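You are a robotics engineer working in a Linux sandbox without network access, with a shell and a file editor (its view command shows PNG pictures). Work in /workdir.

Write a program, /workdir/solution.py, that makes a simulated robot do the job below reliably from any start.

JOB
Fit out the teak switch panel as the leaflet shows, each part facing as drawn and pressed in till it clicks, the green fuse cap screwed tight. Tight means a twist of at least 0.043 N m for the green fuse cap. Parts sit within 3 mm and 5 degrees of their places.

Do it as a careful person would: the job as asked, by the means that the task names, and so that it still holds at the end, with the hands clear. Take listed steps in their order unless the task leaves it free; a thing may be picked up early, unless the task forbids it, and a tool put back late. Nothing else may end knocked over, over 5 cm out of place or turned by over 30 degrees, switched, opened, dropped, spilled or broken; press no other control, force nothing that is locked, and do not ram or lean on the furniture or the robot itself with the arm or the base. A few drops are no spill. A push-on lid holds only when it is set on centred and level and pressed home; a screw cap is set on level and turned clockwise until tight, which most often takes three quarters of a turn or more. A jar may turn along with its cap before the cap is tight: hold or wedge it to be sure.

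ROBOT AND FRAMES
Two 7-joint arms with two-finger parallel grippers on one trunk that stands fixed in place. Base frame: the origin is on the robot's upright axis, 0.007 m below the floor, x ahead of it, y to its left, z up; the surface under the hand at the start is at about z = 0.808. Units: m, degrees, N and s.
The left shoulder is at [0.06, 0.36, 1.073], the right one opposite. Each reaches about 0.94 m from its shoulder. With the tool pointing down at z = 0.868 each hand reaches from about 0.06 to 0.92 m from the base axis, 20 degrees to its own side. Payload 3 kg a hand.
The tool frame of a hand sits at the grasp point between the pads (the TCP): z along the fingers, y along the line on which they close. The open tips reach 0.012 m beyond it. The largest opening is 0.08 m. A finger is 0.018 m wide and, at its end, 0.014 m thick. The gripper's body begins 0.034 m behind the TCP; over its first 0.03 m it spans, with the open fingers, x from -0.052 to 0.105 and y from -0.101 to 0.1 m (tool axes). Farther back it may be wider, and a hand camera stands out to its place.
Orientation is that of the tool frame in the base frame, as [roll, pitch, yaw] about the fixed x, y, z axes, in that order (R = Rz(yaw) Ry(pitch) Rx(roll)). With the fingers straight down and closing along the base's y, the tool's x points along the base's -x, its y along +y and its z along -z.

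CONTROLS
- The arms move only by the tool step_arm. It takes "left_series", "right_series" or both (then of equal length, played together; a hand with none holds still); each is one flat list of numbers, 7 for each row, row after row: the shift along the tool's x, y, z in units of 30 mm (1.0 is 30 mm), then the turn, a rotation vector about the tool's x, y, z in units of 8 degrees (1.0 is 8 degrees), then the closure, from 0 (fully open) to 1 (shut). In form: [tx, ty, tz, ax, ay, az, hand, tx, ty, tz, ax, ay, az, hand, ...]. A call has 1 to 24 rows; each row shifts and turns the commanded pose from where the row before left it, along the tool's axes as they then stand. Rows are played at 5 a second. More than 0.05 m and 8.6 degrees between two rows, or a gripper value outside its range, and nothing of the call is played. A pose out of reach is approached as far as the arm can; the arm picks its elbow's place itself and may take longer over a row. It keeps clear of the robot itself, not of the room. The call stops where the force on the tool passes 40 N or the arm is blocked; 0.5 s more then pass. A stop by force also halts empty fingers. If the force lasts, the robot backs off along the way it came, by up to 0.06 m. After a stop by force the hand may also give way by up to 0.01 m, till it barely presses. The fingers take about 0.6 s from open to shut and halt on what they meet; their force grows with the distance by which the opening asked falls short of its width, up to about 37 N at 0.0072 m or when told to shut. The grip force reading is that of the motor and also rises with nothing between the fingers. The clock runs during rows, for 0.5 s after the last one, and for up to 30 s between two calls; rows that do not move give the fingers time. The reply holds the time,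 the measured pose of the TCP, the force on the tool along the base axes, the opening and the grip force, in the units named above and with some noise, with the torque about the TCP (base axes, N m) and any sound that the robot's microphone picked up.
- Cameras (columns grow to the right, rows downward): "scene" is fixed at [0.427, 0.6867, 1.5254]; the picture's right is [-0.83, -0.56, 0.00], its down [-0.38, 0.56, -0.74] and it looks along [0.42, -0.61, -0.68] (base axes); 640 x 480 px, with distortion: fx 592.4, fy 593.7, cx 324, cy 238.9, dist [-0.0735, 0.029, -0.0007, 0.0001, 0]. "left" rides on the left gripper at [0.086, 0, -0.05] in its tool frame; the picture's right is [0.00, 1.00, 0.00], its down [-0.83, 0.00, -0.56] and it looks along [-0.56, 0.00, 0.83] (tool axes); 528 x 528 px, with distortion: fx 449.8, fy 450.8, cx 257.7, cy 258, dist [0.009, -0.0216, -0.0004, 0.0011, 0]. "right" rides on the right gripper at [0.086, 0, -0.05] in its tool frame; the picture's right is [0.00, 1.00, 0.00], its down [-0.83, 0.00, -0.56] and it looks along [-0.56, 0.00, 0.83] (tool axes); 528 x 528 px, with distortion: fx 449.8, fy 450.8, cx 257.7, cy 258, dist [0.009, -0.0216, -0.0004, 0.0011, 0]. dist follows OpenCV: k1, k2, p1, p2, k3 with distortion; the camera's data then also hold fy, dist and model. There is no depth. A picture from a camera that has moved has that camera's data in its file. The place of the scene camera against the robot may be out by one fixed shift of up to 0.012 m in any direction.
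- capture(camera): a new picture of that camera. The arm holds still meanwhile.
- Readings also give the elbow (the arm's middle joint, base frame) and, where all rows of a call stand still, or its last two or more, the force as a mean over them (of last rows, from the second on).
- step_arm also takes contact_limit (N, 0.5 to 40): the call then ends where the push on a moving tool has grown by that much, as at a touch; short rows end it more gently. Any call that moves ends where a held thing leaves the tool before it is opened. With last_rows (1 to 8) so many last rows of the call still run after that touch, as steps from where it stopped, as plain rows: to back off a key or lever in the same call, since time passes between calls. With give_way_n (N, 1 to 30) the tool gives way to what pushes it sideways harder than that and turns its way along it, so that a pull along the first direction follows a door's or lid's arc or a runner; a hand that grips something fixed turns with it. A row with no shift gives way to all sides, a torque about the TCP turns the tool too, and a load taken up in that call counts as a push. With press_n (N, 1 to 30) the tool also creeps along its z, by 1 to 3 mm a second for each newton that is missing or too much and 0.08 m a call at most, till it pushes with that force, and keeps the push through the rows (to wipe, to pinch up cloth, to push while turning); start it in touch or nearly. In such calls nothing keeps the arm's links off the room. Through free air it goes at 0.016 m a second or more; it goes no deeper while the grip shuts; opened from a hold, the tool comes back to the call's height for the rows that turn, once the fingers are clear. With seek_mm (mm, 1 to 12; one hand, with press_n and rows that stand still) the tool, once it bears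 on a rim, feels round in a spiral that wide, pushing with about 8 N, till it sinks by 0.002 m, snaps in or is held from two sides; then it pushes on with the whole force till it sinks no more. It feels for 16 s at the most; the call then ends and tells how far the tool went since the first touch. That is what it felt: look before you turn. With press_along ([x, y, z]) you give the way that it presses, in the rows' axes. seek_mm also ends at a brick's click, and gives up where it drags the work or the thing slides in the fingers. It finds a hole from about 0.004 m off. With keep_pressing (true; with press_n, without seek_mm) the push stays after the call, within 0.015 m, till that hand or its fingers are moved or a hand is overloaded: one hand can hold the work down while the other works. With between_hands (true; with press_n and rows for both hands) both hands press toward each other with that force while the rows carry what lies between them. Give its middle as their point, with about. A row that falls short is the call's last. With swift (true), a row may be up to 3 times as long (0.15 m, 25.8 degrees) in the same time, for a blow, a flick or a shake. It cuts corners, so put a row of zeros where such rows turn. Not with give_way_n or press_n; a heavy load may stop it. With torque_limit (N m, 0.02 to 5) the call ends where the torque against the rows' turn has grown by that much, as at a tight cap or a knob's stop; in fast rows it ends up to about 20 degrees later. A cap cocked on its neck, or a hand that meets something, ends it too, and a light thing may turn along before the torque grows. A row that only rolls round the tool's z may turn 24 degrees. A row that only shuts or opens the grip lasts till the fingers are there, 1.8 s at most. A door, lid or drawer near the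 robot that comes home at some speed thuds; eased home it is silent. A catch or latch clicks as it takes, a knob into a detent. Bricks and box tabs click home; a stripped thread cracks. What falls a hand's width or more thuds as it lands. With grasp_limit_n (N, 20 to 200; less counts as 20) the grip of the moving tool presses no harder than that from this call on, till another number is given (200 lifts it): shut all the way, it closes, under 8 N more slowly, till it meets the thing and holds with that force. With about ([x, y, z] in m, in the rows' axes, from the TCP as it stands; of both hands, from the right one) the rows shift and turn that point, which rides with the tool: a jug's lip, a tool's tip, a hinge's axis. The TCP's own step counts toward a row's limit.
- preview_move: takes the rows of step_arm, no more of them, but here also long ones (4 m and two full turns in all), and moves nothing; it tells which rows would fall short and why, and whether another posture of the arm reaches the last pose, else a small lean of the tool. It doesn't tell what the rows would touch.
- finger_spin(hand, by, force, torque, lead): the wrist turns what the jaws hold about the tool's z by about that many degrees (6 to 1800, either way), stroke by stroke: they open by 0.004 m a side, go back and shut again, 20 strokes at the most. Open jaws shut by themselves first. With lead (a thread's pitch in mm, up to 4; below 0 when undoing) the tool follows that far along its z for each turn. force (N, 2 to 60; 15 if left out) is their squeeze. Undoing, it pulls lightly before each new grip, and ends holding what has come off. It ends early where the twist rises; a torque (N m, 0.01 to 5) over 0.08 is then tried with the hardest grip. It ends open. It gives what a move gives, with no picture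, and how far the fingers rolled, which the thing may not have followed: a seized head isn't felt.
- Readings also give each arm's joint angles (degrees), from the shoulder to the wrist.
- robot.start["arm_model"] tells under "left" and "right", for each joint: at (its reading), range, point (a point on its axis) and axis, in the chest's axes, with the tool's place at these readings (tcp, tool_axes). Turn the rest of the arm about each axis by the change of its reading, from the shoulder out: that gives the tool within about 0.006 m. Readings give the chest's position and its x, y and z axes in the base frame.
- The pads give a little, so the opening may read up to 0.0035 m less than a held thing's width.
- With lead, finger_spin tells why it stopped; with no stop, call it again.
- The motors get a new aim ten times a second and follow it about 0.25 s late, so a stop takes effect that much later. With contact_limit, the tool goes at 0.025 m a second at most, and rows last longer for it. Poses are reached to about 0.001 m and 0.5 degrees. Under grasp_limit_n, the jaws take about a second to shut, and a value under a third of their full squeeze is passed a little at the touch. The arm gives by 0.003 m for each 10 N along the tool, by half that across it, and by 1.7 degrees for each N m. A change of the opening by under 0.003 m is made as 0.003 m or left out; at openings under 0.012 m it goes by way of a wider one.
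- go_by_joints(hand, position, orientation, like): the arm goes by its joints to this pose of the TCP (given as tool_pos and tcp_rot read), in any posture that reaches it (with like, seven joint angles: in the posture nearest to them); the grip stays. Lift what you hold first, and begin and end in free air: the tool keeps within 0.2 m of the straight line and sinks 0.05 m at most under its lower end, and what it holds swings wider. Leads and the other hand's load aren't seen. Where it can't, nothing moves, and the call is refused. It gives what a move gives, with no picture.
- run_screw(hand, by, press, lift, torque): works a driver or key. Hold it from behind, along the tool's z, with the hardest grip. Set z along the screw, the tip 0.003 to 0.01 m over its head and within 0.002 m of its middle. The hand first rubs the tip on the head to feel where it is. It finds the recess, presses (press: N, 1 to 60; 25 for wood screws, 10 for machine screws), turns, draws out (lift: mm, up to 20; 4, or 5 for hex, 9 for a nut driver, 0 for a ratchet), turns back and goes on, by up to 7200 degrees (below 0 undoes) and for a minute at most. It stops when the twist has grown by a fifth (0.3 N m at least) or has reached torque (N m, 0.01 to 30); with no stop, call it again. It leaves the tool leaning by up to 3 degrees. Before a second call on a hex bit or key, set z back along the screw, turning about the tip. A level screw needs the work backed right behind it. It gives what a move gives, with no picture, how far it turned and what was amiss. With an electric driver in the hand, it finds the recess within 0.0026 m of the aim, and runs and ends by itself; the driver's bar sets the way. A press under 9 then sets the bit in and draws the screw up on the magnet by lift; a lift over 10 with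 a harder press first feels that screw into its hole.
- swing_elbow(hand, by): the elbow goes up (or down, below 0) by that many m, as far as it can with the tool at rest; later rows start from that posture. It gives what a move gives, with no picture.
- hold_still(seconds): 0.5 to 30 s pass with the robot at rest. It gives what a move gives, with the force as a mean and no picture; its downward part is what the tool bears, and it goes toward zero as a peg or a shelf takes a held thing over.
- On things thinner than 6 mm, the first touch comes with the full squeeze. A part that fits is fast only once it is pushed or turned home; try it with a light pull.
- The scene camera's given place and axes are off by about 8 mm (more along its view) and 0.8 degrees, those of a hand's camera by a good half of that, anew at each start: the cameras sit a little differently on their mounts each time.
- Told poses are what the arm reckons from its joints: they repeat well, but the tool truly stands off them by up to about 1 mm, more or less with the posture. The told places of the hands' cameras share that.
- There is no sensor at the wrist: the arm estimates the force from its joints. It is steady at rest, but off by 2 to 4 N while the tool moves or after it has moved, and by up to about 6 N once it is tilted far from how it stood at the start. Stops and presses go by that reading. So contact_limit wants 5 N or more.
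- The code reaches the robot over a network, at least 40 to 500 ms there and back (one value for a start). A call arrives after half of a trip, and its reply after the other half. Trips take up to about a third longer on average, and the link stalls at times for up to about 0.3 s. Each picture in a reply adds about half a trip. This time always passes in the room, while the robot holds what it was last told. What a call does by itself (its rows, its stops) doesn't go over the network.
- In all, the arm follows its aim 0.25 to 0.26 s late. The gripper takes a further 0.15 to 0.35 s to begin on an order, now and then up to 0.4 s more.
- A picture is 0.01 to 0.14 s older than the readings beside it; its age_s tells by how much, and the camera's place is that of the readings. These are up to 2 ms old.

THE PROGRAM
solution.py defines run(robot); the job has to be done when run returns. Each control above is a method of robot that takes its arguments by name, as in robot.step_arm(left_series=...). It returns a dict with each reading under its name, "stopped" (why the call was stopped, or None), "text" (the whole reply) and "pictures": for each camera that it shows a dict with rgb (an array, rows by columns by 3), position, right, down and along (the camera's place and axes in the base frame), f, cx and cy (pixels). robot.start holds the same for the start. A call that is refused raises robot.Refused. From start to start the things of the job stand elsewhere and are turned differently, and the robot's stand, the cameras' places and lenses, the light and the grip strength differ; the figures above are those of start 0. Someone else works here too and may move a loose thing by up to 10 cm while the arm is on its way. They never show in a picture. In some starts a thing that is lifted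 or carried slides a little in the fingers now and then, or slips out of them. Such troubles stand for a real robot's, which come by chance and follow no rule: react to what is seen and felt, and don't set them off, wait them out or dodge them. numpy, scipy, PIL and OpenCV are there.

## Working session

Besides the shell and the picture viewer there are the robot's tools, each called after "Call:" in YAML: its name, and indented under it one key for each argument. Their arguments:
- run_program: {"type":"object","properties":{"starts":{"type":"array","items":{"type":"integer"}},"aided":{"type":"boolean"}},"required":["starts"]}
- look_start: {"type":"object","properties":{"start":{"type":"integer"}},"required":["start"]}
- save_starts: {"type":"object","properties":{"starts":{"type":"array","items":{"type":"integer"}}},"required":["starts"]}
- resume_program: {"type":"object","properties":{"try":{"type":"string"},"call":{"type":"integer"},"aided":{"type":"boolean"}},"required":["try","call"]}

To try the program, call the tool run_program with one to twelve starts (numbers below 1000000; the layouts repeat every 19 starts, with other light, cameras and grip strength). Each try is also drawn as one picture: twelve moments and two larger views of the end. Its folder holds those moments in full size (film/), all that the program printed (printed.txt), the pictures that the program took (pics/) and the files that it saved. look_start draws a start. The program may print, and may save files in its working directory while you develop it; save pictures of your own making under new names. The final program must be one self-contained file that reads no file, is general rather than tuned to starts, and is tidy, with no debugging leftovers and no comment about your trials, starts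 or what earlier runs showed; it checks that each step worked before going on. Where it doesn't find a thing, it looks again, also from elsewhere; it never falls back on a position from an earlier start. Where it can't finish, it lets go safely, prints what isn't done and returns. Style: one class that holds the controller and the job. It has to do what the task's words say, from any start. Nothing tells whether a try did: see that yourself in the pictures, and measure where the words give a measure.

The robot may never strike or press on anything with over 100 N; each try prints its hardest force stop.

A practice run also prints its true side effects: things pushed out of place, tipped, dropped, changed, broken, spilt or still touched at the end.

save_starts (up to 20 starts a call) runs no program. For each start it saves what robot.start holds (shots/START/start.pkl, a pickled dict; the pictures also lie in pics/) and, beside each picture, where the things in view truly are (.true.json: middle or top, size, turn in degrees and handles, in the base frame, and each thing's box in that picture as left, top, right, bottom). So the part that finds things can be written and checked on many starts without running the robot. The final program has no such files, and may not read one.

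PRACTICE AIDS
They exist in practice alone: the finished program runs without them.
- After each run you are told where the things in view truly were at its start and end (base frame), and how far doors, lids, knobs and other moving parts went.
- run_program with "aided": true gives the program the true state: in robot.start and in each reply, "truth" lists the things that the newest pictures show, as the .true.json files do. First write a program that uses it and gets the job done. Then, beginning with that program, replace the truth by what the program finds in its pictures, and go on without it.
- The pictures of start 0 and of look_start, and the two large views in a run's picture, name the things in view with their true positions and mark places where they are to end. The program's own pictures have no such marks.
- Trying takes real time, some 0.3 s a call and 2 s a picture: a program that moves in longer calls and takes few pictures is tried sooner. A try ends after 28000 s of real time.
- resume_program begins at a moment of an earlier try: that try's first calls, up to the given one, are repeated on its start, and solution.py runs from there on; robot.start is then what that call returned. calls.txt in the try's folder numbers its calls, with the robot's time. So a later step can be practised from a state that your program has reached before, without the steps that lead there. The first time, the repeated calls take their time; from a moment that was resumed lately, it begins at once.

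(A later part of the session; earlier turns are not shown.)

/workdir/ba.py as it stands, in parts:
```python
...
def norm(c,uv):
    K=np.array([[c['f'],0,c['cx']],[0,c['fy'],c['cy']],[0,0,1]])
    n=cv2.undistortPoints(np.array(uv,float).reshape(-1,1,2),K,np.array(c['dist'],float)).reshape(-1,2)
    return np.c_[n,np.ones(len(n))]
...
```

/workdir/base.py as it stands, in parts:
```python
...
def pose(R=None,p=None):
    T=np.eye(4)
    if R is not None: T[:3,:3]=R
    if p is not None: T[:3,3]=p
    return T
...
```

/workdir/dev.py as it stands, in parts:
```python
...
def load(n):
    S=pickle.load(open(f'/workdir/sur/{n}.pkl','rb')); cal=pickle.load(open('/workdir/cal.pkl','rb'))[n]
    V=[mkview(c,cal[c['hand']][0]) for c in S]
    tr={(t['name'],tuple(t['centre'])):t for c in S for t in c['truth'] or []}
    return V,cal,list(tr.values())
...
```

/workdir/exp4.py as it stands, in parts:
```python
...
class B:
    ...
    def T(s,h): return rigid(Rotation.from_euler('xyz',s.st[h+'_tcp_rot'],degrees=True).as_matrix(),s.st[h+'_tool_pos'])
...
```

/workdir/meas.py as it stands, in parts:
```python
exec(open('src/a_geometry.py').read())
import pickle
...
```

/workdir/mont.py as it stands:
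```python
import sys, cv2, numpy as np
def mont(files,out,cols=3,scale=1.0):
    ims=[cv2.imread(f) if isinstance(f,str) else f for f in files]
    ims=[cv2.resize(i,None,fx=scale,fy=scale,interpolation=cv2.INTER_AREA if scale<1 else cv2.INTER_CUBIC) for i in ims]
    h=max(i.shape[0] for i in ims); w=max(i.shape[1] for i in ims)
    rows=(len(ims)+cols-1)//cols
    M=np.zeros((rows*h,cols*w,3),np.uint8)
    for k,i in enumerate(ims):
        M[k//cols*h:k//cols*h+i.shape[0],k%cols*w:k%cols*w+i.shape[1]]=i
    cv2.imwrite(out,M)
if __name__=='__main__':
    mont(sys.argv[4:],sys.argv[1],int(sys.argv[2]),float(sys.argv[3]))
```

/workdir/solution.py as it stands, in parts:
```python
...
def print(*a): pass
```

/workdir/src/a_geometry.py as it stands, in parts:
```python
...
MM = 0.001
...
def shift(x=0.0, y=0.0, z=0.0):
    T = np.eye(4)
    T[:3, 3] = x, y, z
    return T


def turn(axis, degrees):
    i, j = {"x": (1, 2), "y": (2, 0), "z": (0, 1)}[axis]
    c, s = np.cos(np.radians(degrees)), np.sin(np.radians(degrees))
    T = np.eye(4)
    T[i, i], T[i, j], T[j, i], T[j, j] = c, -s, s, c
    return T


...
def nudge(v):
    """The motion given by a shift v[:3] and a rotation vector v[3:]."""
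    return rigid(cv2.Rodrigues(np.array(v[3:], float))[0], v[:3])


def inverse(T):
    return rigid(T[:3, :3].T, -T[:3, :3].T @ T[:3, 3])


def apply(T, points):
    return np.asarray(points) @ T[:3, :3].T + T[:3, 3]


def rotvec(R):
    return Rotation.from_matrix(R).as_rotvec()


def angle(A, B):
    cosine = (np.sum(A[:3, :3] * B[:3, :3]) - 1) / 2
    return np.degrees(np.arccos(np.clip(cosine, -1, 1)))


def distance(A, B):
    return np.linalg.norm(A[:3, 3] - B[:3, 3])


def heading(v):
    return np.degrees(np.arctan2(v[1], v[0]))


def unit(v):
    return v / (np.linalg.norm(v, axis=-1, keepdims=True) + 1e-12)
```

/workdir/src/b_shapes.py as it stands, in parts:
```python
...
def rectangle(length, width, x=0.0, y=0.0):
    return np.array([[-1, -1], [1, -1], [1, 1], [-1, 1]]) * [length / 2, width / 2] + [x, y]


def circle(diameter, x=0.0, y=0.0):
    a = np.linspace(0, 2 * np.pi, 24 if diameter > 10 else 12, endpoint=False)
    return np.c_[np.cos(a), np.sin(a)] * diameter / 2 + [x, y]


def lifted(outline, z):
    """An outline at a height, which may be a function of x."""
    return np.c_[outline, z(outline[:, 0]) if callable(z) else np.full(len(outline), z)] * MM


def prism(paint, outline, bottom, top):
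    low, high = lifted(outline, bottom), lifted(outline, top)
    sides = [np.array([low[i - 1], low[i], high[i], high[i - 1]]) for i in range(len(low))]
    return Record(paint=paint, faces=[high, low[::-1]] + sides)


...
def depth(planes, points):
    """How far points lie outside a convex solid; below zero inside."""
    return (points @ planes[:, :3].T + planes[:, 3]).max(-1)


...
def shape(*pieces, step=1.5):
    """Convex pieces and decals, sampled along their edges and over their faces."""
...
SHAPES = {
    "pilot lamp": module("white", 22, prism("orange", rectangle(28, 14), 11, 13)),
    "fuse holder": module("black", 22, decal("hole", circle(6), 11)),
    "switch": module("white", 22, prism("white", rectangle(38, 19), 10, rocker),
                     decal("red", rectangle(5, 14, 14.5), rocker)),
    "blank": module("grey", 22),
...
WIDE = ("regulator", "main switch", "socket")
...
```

View /workdir/v/a.png

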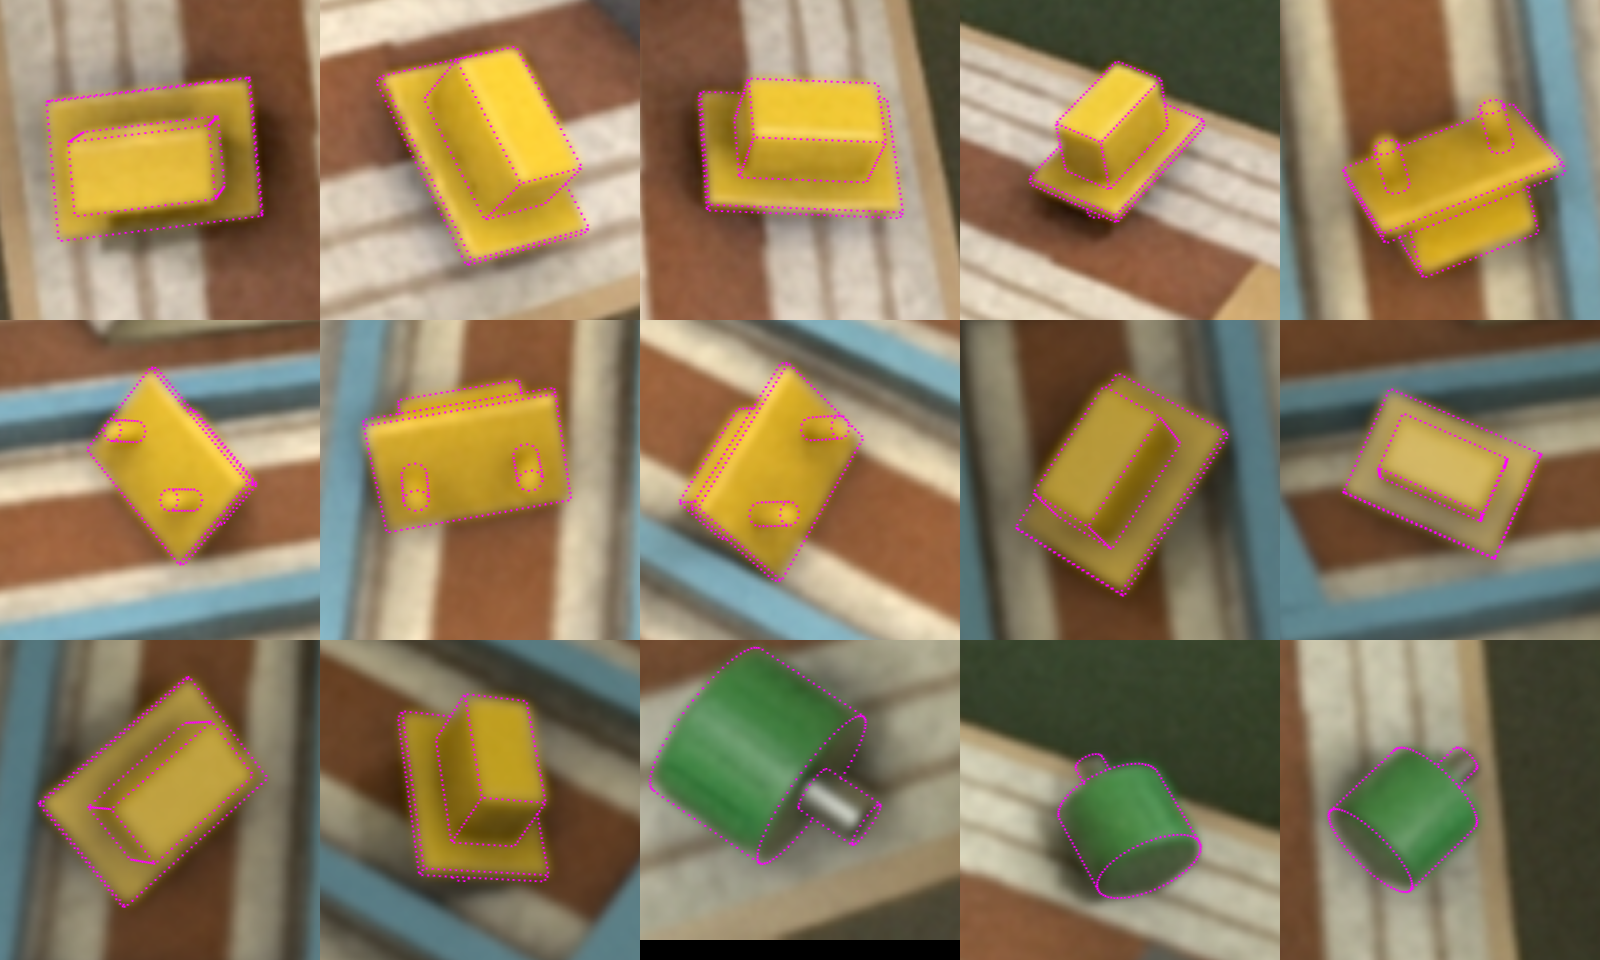

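```bash
cd /workdir
cat > src/d_arm.py <<'E'
# The arms and hands.

DOWN = np.diag([-1.0, 1.0, -1.0, 1.0])
OPEN = 0.08
PLAY = 9 * MM
UPPER_ARM, FOREARM, FOREARM_CRANK, WRIST_OFFSET, TOOL_LENGTH = 0.3266, 0.3928, 0.2116, 0.088, 0.207
FINGER = shape(prism("black", rectangle(19, 15.5, 0, 7.6), -8, 12.3),
               prism("white", rectangle(21, 22, 0, 16), -40, -8), step=10)


def lattice(xs, ys, zs):
    return np.array(list(itertools.product(xs, ys, zs))) * MM


FINGER_POINTS = np.vstack([lattice((-5.5, 0, 5.5), (0, 5, 10), [12]),
                           lattice((-9, 0, 9), (0, 7, 14), (9, 0)),
                           lattice((-10, 0, 10), (0, 9, 18), [-10]),
                           lattice((-10.5, 0, 10.5), (0, 13, 26), (-22, -33))])
BODY_POINTS = np.vstack([lattice((-19, 0, 19), np.linspace(-101, 101, 13), [-34]),
                         lattice((-26, 26), np.linspace(-103, 103, 11), [-60]),
                         lattice((-32, 32), np.linspace(-104, 104, 11), (-85, -105)),
                         lattice((80, 105), (-13, 13), (-45, -72)),
                         lattice((45, 62), [0], [-60]),
                         *(lifted(circle(96), z)[::2] for z in (-115, -150, -185, -220))])
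BALL_POINTS = 0.055 * unit(lattice((-1, 0, 1), (-1, 0, 1), (-1.5, -0.3)))
MARGINS = np.array([1.5, 3.5, 7, 14]) * MM
NEARNESS_COSTS = Record(fingers=[np.inf, 0.6, 0.2, 0], body=[np.inf, np.inf, 2, 0.5],
                        wrist=[np.inf, np.inf, np.inf, 2])


def posture(arm, poses):
    """How the arm stands, elbow up, at each tool pose, and how near to its limits that is."""
    z = poses[:, :3, 2]
    flange = poses[:, :3, 3] - TOOL_LENGTH * z
    back = arm.shoulder - flange + [0, 0, 0.05]
    for _ in range(7):
        side = across(back, z)
        wrist = flange + WRIST_OFFSET * side
        length = np.linalg.norm(arm.shoulder - wrist, axis=1, keepdims=True)
        line = (arm.shoulder - wrist) / length
        cosine = (FOREARM ** 2 + length ** 2 - UPPER_ARM ** 2) / (2 * FOREARM * length)
        rise = np.arccos(np.clip(cosine, -1, 1)) + FOREARM_CRANK
        back = np.cos(rise) * line + np.sin(rise) * across(np.array([0, 0, 1]), line)
    spare = UPPER_ARM + FOREARM - length[:, 0]
    bend = between(-back, z)
    roll = between(across(z, back), across(line, back))
    spin = (arm.side * heading(np.einsum("nk,nkj->jn", side, poses[:, :3, :2])) + 225) % 360 - 180
    leeway = np.array([(spare - 0.005) / 0.025, (bend - 12) / 20, (150 - roll) / 50, (158 - abs(spin)) / 30])
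    return Record(leeway=leeway, spin=spin, wrist=wrist, back=back, hinge=np.cross(side, z))


def lean(degrees, toward):
    """The turn that swings a downward tool's tip toward a compass direction."""
    return turn("z", toward) @ turn("y", -degrees) @ turn("z", -toward)


def lean_and_yaw(pose):
    z = pose[:3, 2]
    swing = lean(between(z, np.array([0, 0, -1])), heading(z))
    return rotvec(swing[:3, :3]), heading(-(swing.T @ pose)[:, 0])


def straight(start, goal, stride=0.04, sweep=7.5):
    """Evenly spaced poses after start, up to goal."""
    count = int(max(distance(start, goal) / stride, angle(start, goal) / sweep)) + 1
    spin = rotvec(start[:3, :3].T @ goal[:3, :3])
    way = goal[:3, 3] - start[:3, 3]
    return [shift(*way * t) @ start @ nudge(np.r_[0, 0, 0, spin * t])
            for t in np.arange(1, count + 1) / count]


def through(stops):
    """Poses along stops that are given as position, lean and yaw, with a pause at each."""
    poses = []
    for start, goal in zip(stops, stops[1:]):
        way = goal - start
        turned = np.hypot(np.degrees(np.linalg.norm(way[3:6])), way[6])
        count = int(max(np.linalg.norm(way[:3]) / 0.025, turned / 7)) + 1
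        for t in [*np.arange(1, count + 1) / count, 1]:
            poses.append(nudge((start + t * way)[:6]) @ turn("z", start[6] + t * way[6]) @ DOWN)
    return np.array(poses)


def row(start, goal, opening):
    step = inverse(start) @ goal
    return [*step[:3, 3] / 0.03, *np.degrees(rotvec(step[:3, :3])) / 8, 1 - opening / OPEN]


def grips(name):
    """Where a part can be pinched: the axis of closing, the width, a cost, and places for the TCP."""
    round_places = [(0, 0, 14), (0, 0, 15.5), (0, 6, 9), (0, -6, 9), (0, 6, 14.5), (0, -6, 14.5)]
    if name == "cover frame":
        return [("x", 60, abs(y) / 50, [(0, y, 14), (0, y, 15.5)]) for y in range(-90, 91, 15)]
    if name == "socket guard":
        places = [(0, 0, 15.5), (0, 0, 17)]
        return [("x", 11.2, 0, places), ("y", 21.2, 0.3, places + [(6, 0, 16.5), (-6, 0, 16.5)]),
                ("y", 32, 3, [(5, 0, 3), (-5, 0, 3), (0, 0, 6)])]
    if name in ("knob", "fuse cap"):
        return [("x", 2 * SHAPES[name].high[0] / MM, 0, round_places)]
    top = min(SHAPES[name].high[2] / MM, 13)
    return [("x", 45, 0, [(0, 0, 8), (0, 0, 14), (0, 4.5, 7), (0, -4.5, 7)]),
            ("y", 45 if name in WIDE else 22, 0.3, [(0, 0, 8), (0, 0, 14)]),
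            ("z", 22 + top, 1, [(0, y, (top - 22) / 2) for y in (-5, 5)] if name != "regulator" else [])]


@functools.cache
def grasps(name):
    """Tool poses in a part's frame, with the width and the cost of each."""
    closing = {"x": turn("z", 90) @ DOWN, "y": DOWN, "z": turn("x", 90)}
    found = []
    for axis, width, cost, places in grips(name):
        for place, pitch, flip in itertools.product(places, range(0, 360, 10), (0, 180)):
            grasp = shift(*np.array(place) * MM) @ closing[axis] @ turn("y", pitch) @ turn("z", flip)
            points = apply(grasp, finger_points(np.array([width + 3]) * MM)[0])
            if all(depth(hull, points).min() > MM for hull in SHAPES[name].hulls):
                found.append((grasp, width * MM, cost))
    return Record(**dict(zip(("poses", "widths", "costs"), map(np.array, zip(*found)))))


def finger_points(openings):
    one = FINGER_POINTS + openings[:, None, None] * [0, 0.5, 0]
    return np.concatenate([one, one * [1, -1, 1]], 1)


# Reliefs: maps of how high things stand, in the table's frame, one for each of the margins.

CELL, CORNER, CELLS = 1.5 * MM, np.array([-0.3, -0.54]), (440, 720)


def raise_relief(relief, form, pose):
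    corners = apply(pose, form.corners)[:, :2] - CORNER
    low, high = (np.clip(c / CELL, 0, CELLS).astype(int) for c in (corners.min(0) - 0.025, corners.max(0) + 0.025))
    window = np.s_[low[0]:high[0], low[1]:high[1]]
    cells = (np.moveaxis(np.mgrid[window], 0, -1) + 0.5) * CELL + CORNER
    for hull in form.hulls:
        planes = hull @ inverse(pose)
        up = np.where(abs(planes[:, 2]) < 1e-6, 1e-6, planes[:, 2])
        outside = cells @ planes[:, :2].T + planes[:, 3]
        for layer, margin in zip(relief, MARGINS):
            heights = (margin - outside) / up
            top, bottom = heights[..., up > 0].min(-1), heights[..., up < 0].max(-1)
            layer[window] = np.maximum(layer[window], np.where(top > bottom, top, -1))


def nearness(relief, points, costs):
    """For each set of points, the cost of the smallest margin that it fails to keep."""
    i, j = (np.clip((points[..., k] - CORNER[k]) / CELL, 0, CELLS[k] - 1).astype(np.int32) for k in (0, 1))
    total, close = np.zeros(len(points)), np.arange(len(points))
    for layer, cost in zip(relief[::-1], costs[::-1]):
        close = close[(layer[i[close], j[close]] > points[close, :, 2]).any(1)]
        total[close] = cost
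    return total


E
python - <<'E'
s=open('src/a_geometry.py').read()
s=s.replace('''    return np.asarray(points) @ T[:3, :3].T + T[:3, 3]
''','''    return np.asarray(points) @ T[:3, :3].T + T[:3, 3]


def apply_each(poses, points):
    return points @ poses[:, :3, :3].transpose(0, 2, 1) + poses[:, None, :3, 3]
''')
s+='''def across(v, axis):
    """The direction of what is left of v at right angles to an axis."""
    return unit(v - (v * axis).sum(-1, keepdims=True) * axis)


def between(a, b):
    return np.degrees(np.arccos(np.clip((a * b).sum(-1), -1, 1)))


'''
open('src/a_geometry.py','w').write(s)
E
python - <<'E'
from dev import *
for k in SHAPES:
    if k!='block': print(k,len(grasps(k).poses),end='; ')
print(len(FINGER_POINTS),len(BODY_POINTS))
st=pickle.load(open('shots/0/start.pkl','rb')); print(st.keys()); print([(j['at'],j['range']) for j in st['arm_model']['left']['joints']] if 'joints' in st['arm_model']['left'] else st['arm_model']['left'])
E
grep -h -m3 -i "stop" runs/00[3-6]*/printed.txt | cut -c1-260 | head
```

```text
pilot lamp 576; fuse holder 576; switch 460; blank 576; bell push 432; regulator 432; main switch 440; socket 576; cover frame 1872; socket guard 496; knob 432; fuse cap 432; 54 163
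dict_keys(['stopped', 'text', 'clock', 'left_tool_pos', 'left_tcp_rot', 'left_force', 'left_torque', 'left_opening', 'left_gripper_force', 'left_joint angles', 'left_elbow', 'right_tool_pos', 'right_tcp_rot', 'right_force', 'right_torque', 'right_opening', 'right_gripper_force', 'right_joint angles', 'right_elbow', 'chest position', 'chest axes', 'pictures', 'arm_model'])
{'at': [3.41, -26.66, 3.12, 146.51, 1.61, 60.1, 5.37], 'range': [[-164.0, 164.0], [-99.0, 99.0], [-164.0, 164.0], [6.0, 174.0], [-164.0, 164.0], [-33.0, 179.0], [-209.0, 119.0]], 'point': [[0.06, 0.36, 0.0], [0.06, 0.36, 0.0], [-0.0815, 0.3684, 0.2824], [-0.0083, 0.3596, 0.3194], [0.3639, 0.3221, 0.1996], [0.3639, 0.3221, 0.1996], [0.4515, 0.3138, 0.0926]], 'axis': [[0.0, 0.0, -1.0], [0.0596, 0.9982, 0.0], [0.4478, -0.0267, -0.8937], [0.108, 0.9938, 0.0244], [-0.8632, 0.0816, 0.4982], [0.0941, 0.9956, 0.0], [-0.0004, 0.0, 1.0]], 'slides': [False, False, False, False, False, False, False], 'tcp': [0.4516, 0.3138, -0.0074], 'tool_axes': [[-1.0, 0.0005, -0.0004], [0.0005, 1.0, 0.0], [0.0004, 0.0, -1.0]]}
dict_keys(['stopped', 'text', 'clock', 'left_tool_pos', 'left_tcp_rot', 'left_force', 'left_torque', 'left_opening', 'left_gripper_force', 'left_joint angles', 'left_elbow', 'right_tool_pos', 'right_tcp_rot', 'right_force', 'right_torque', 'right_opening', 'ri
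dict_keys(['stopped', 'text', 'clock', 'left_tool_pos', 'left_tcp_rot', 'left_force', 'left_torque', 'left_opening', 'left_gripper_force', 'left_joint angles', 'left_elbow', 'right_tool_pos', 'right_tcp_rot', 'right_force', 'right_torque', 'right_opening', 'ri
dict_keys(['stopped', 'text', 'taken', 'truth', 'pictures'])
{'stopped': None, 'text': 'every row is in reach', 'every row is in reach': '', 'truth': [{'name': 'pilot lamp module', 'centre': [0.653, -0.226, 0.817], 'size': [0.022, 0.045, 0.035], 'yaw': 150.0, 'tilt': 85, 'foot_top_z': [0.804, 0.83]}, {'name': 'fuse hold
{'stopped': None, 'text': 'every row is in reach', 'every row is in reach': '', 'truth': [{'name': 'pilot lamp module', 'centre': [0.653, -0.226, 0.817], 'size': [0.022, 0.045, 0.035], 'yaw': 150.0, 'tilt': 85, 'foot_top_z': [0.804, 0.83]}, {'name': 'fuse hold
```

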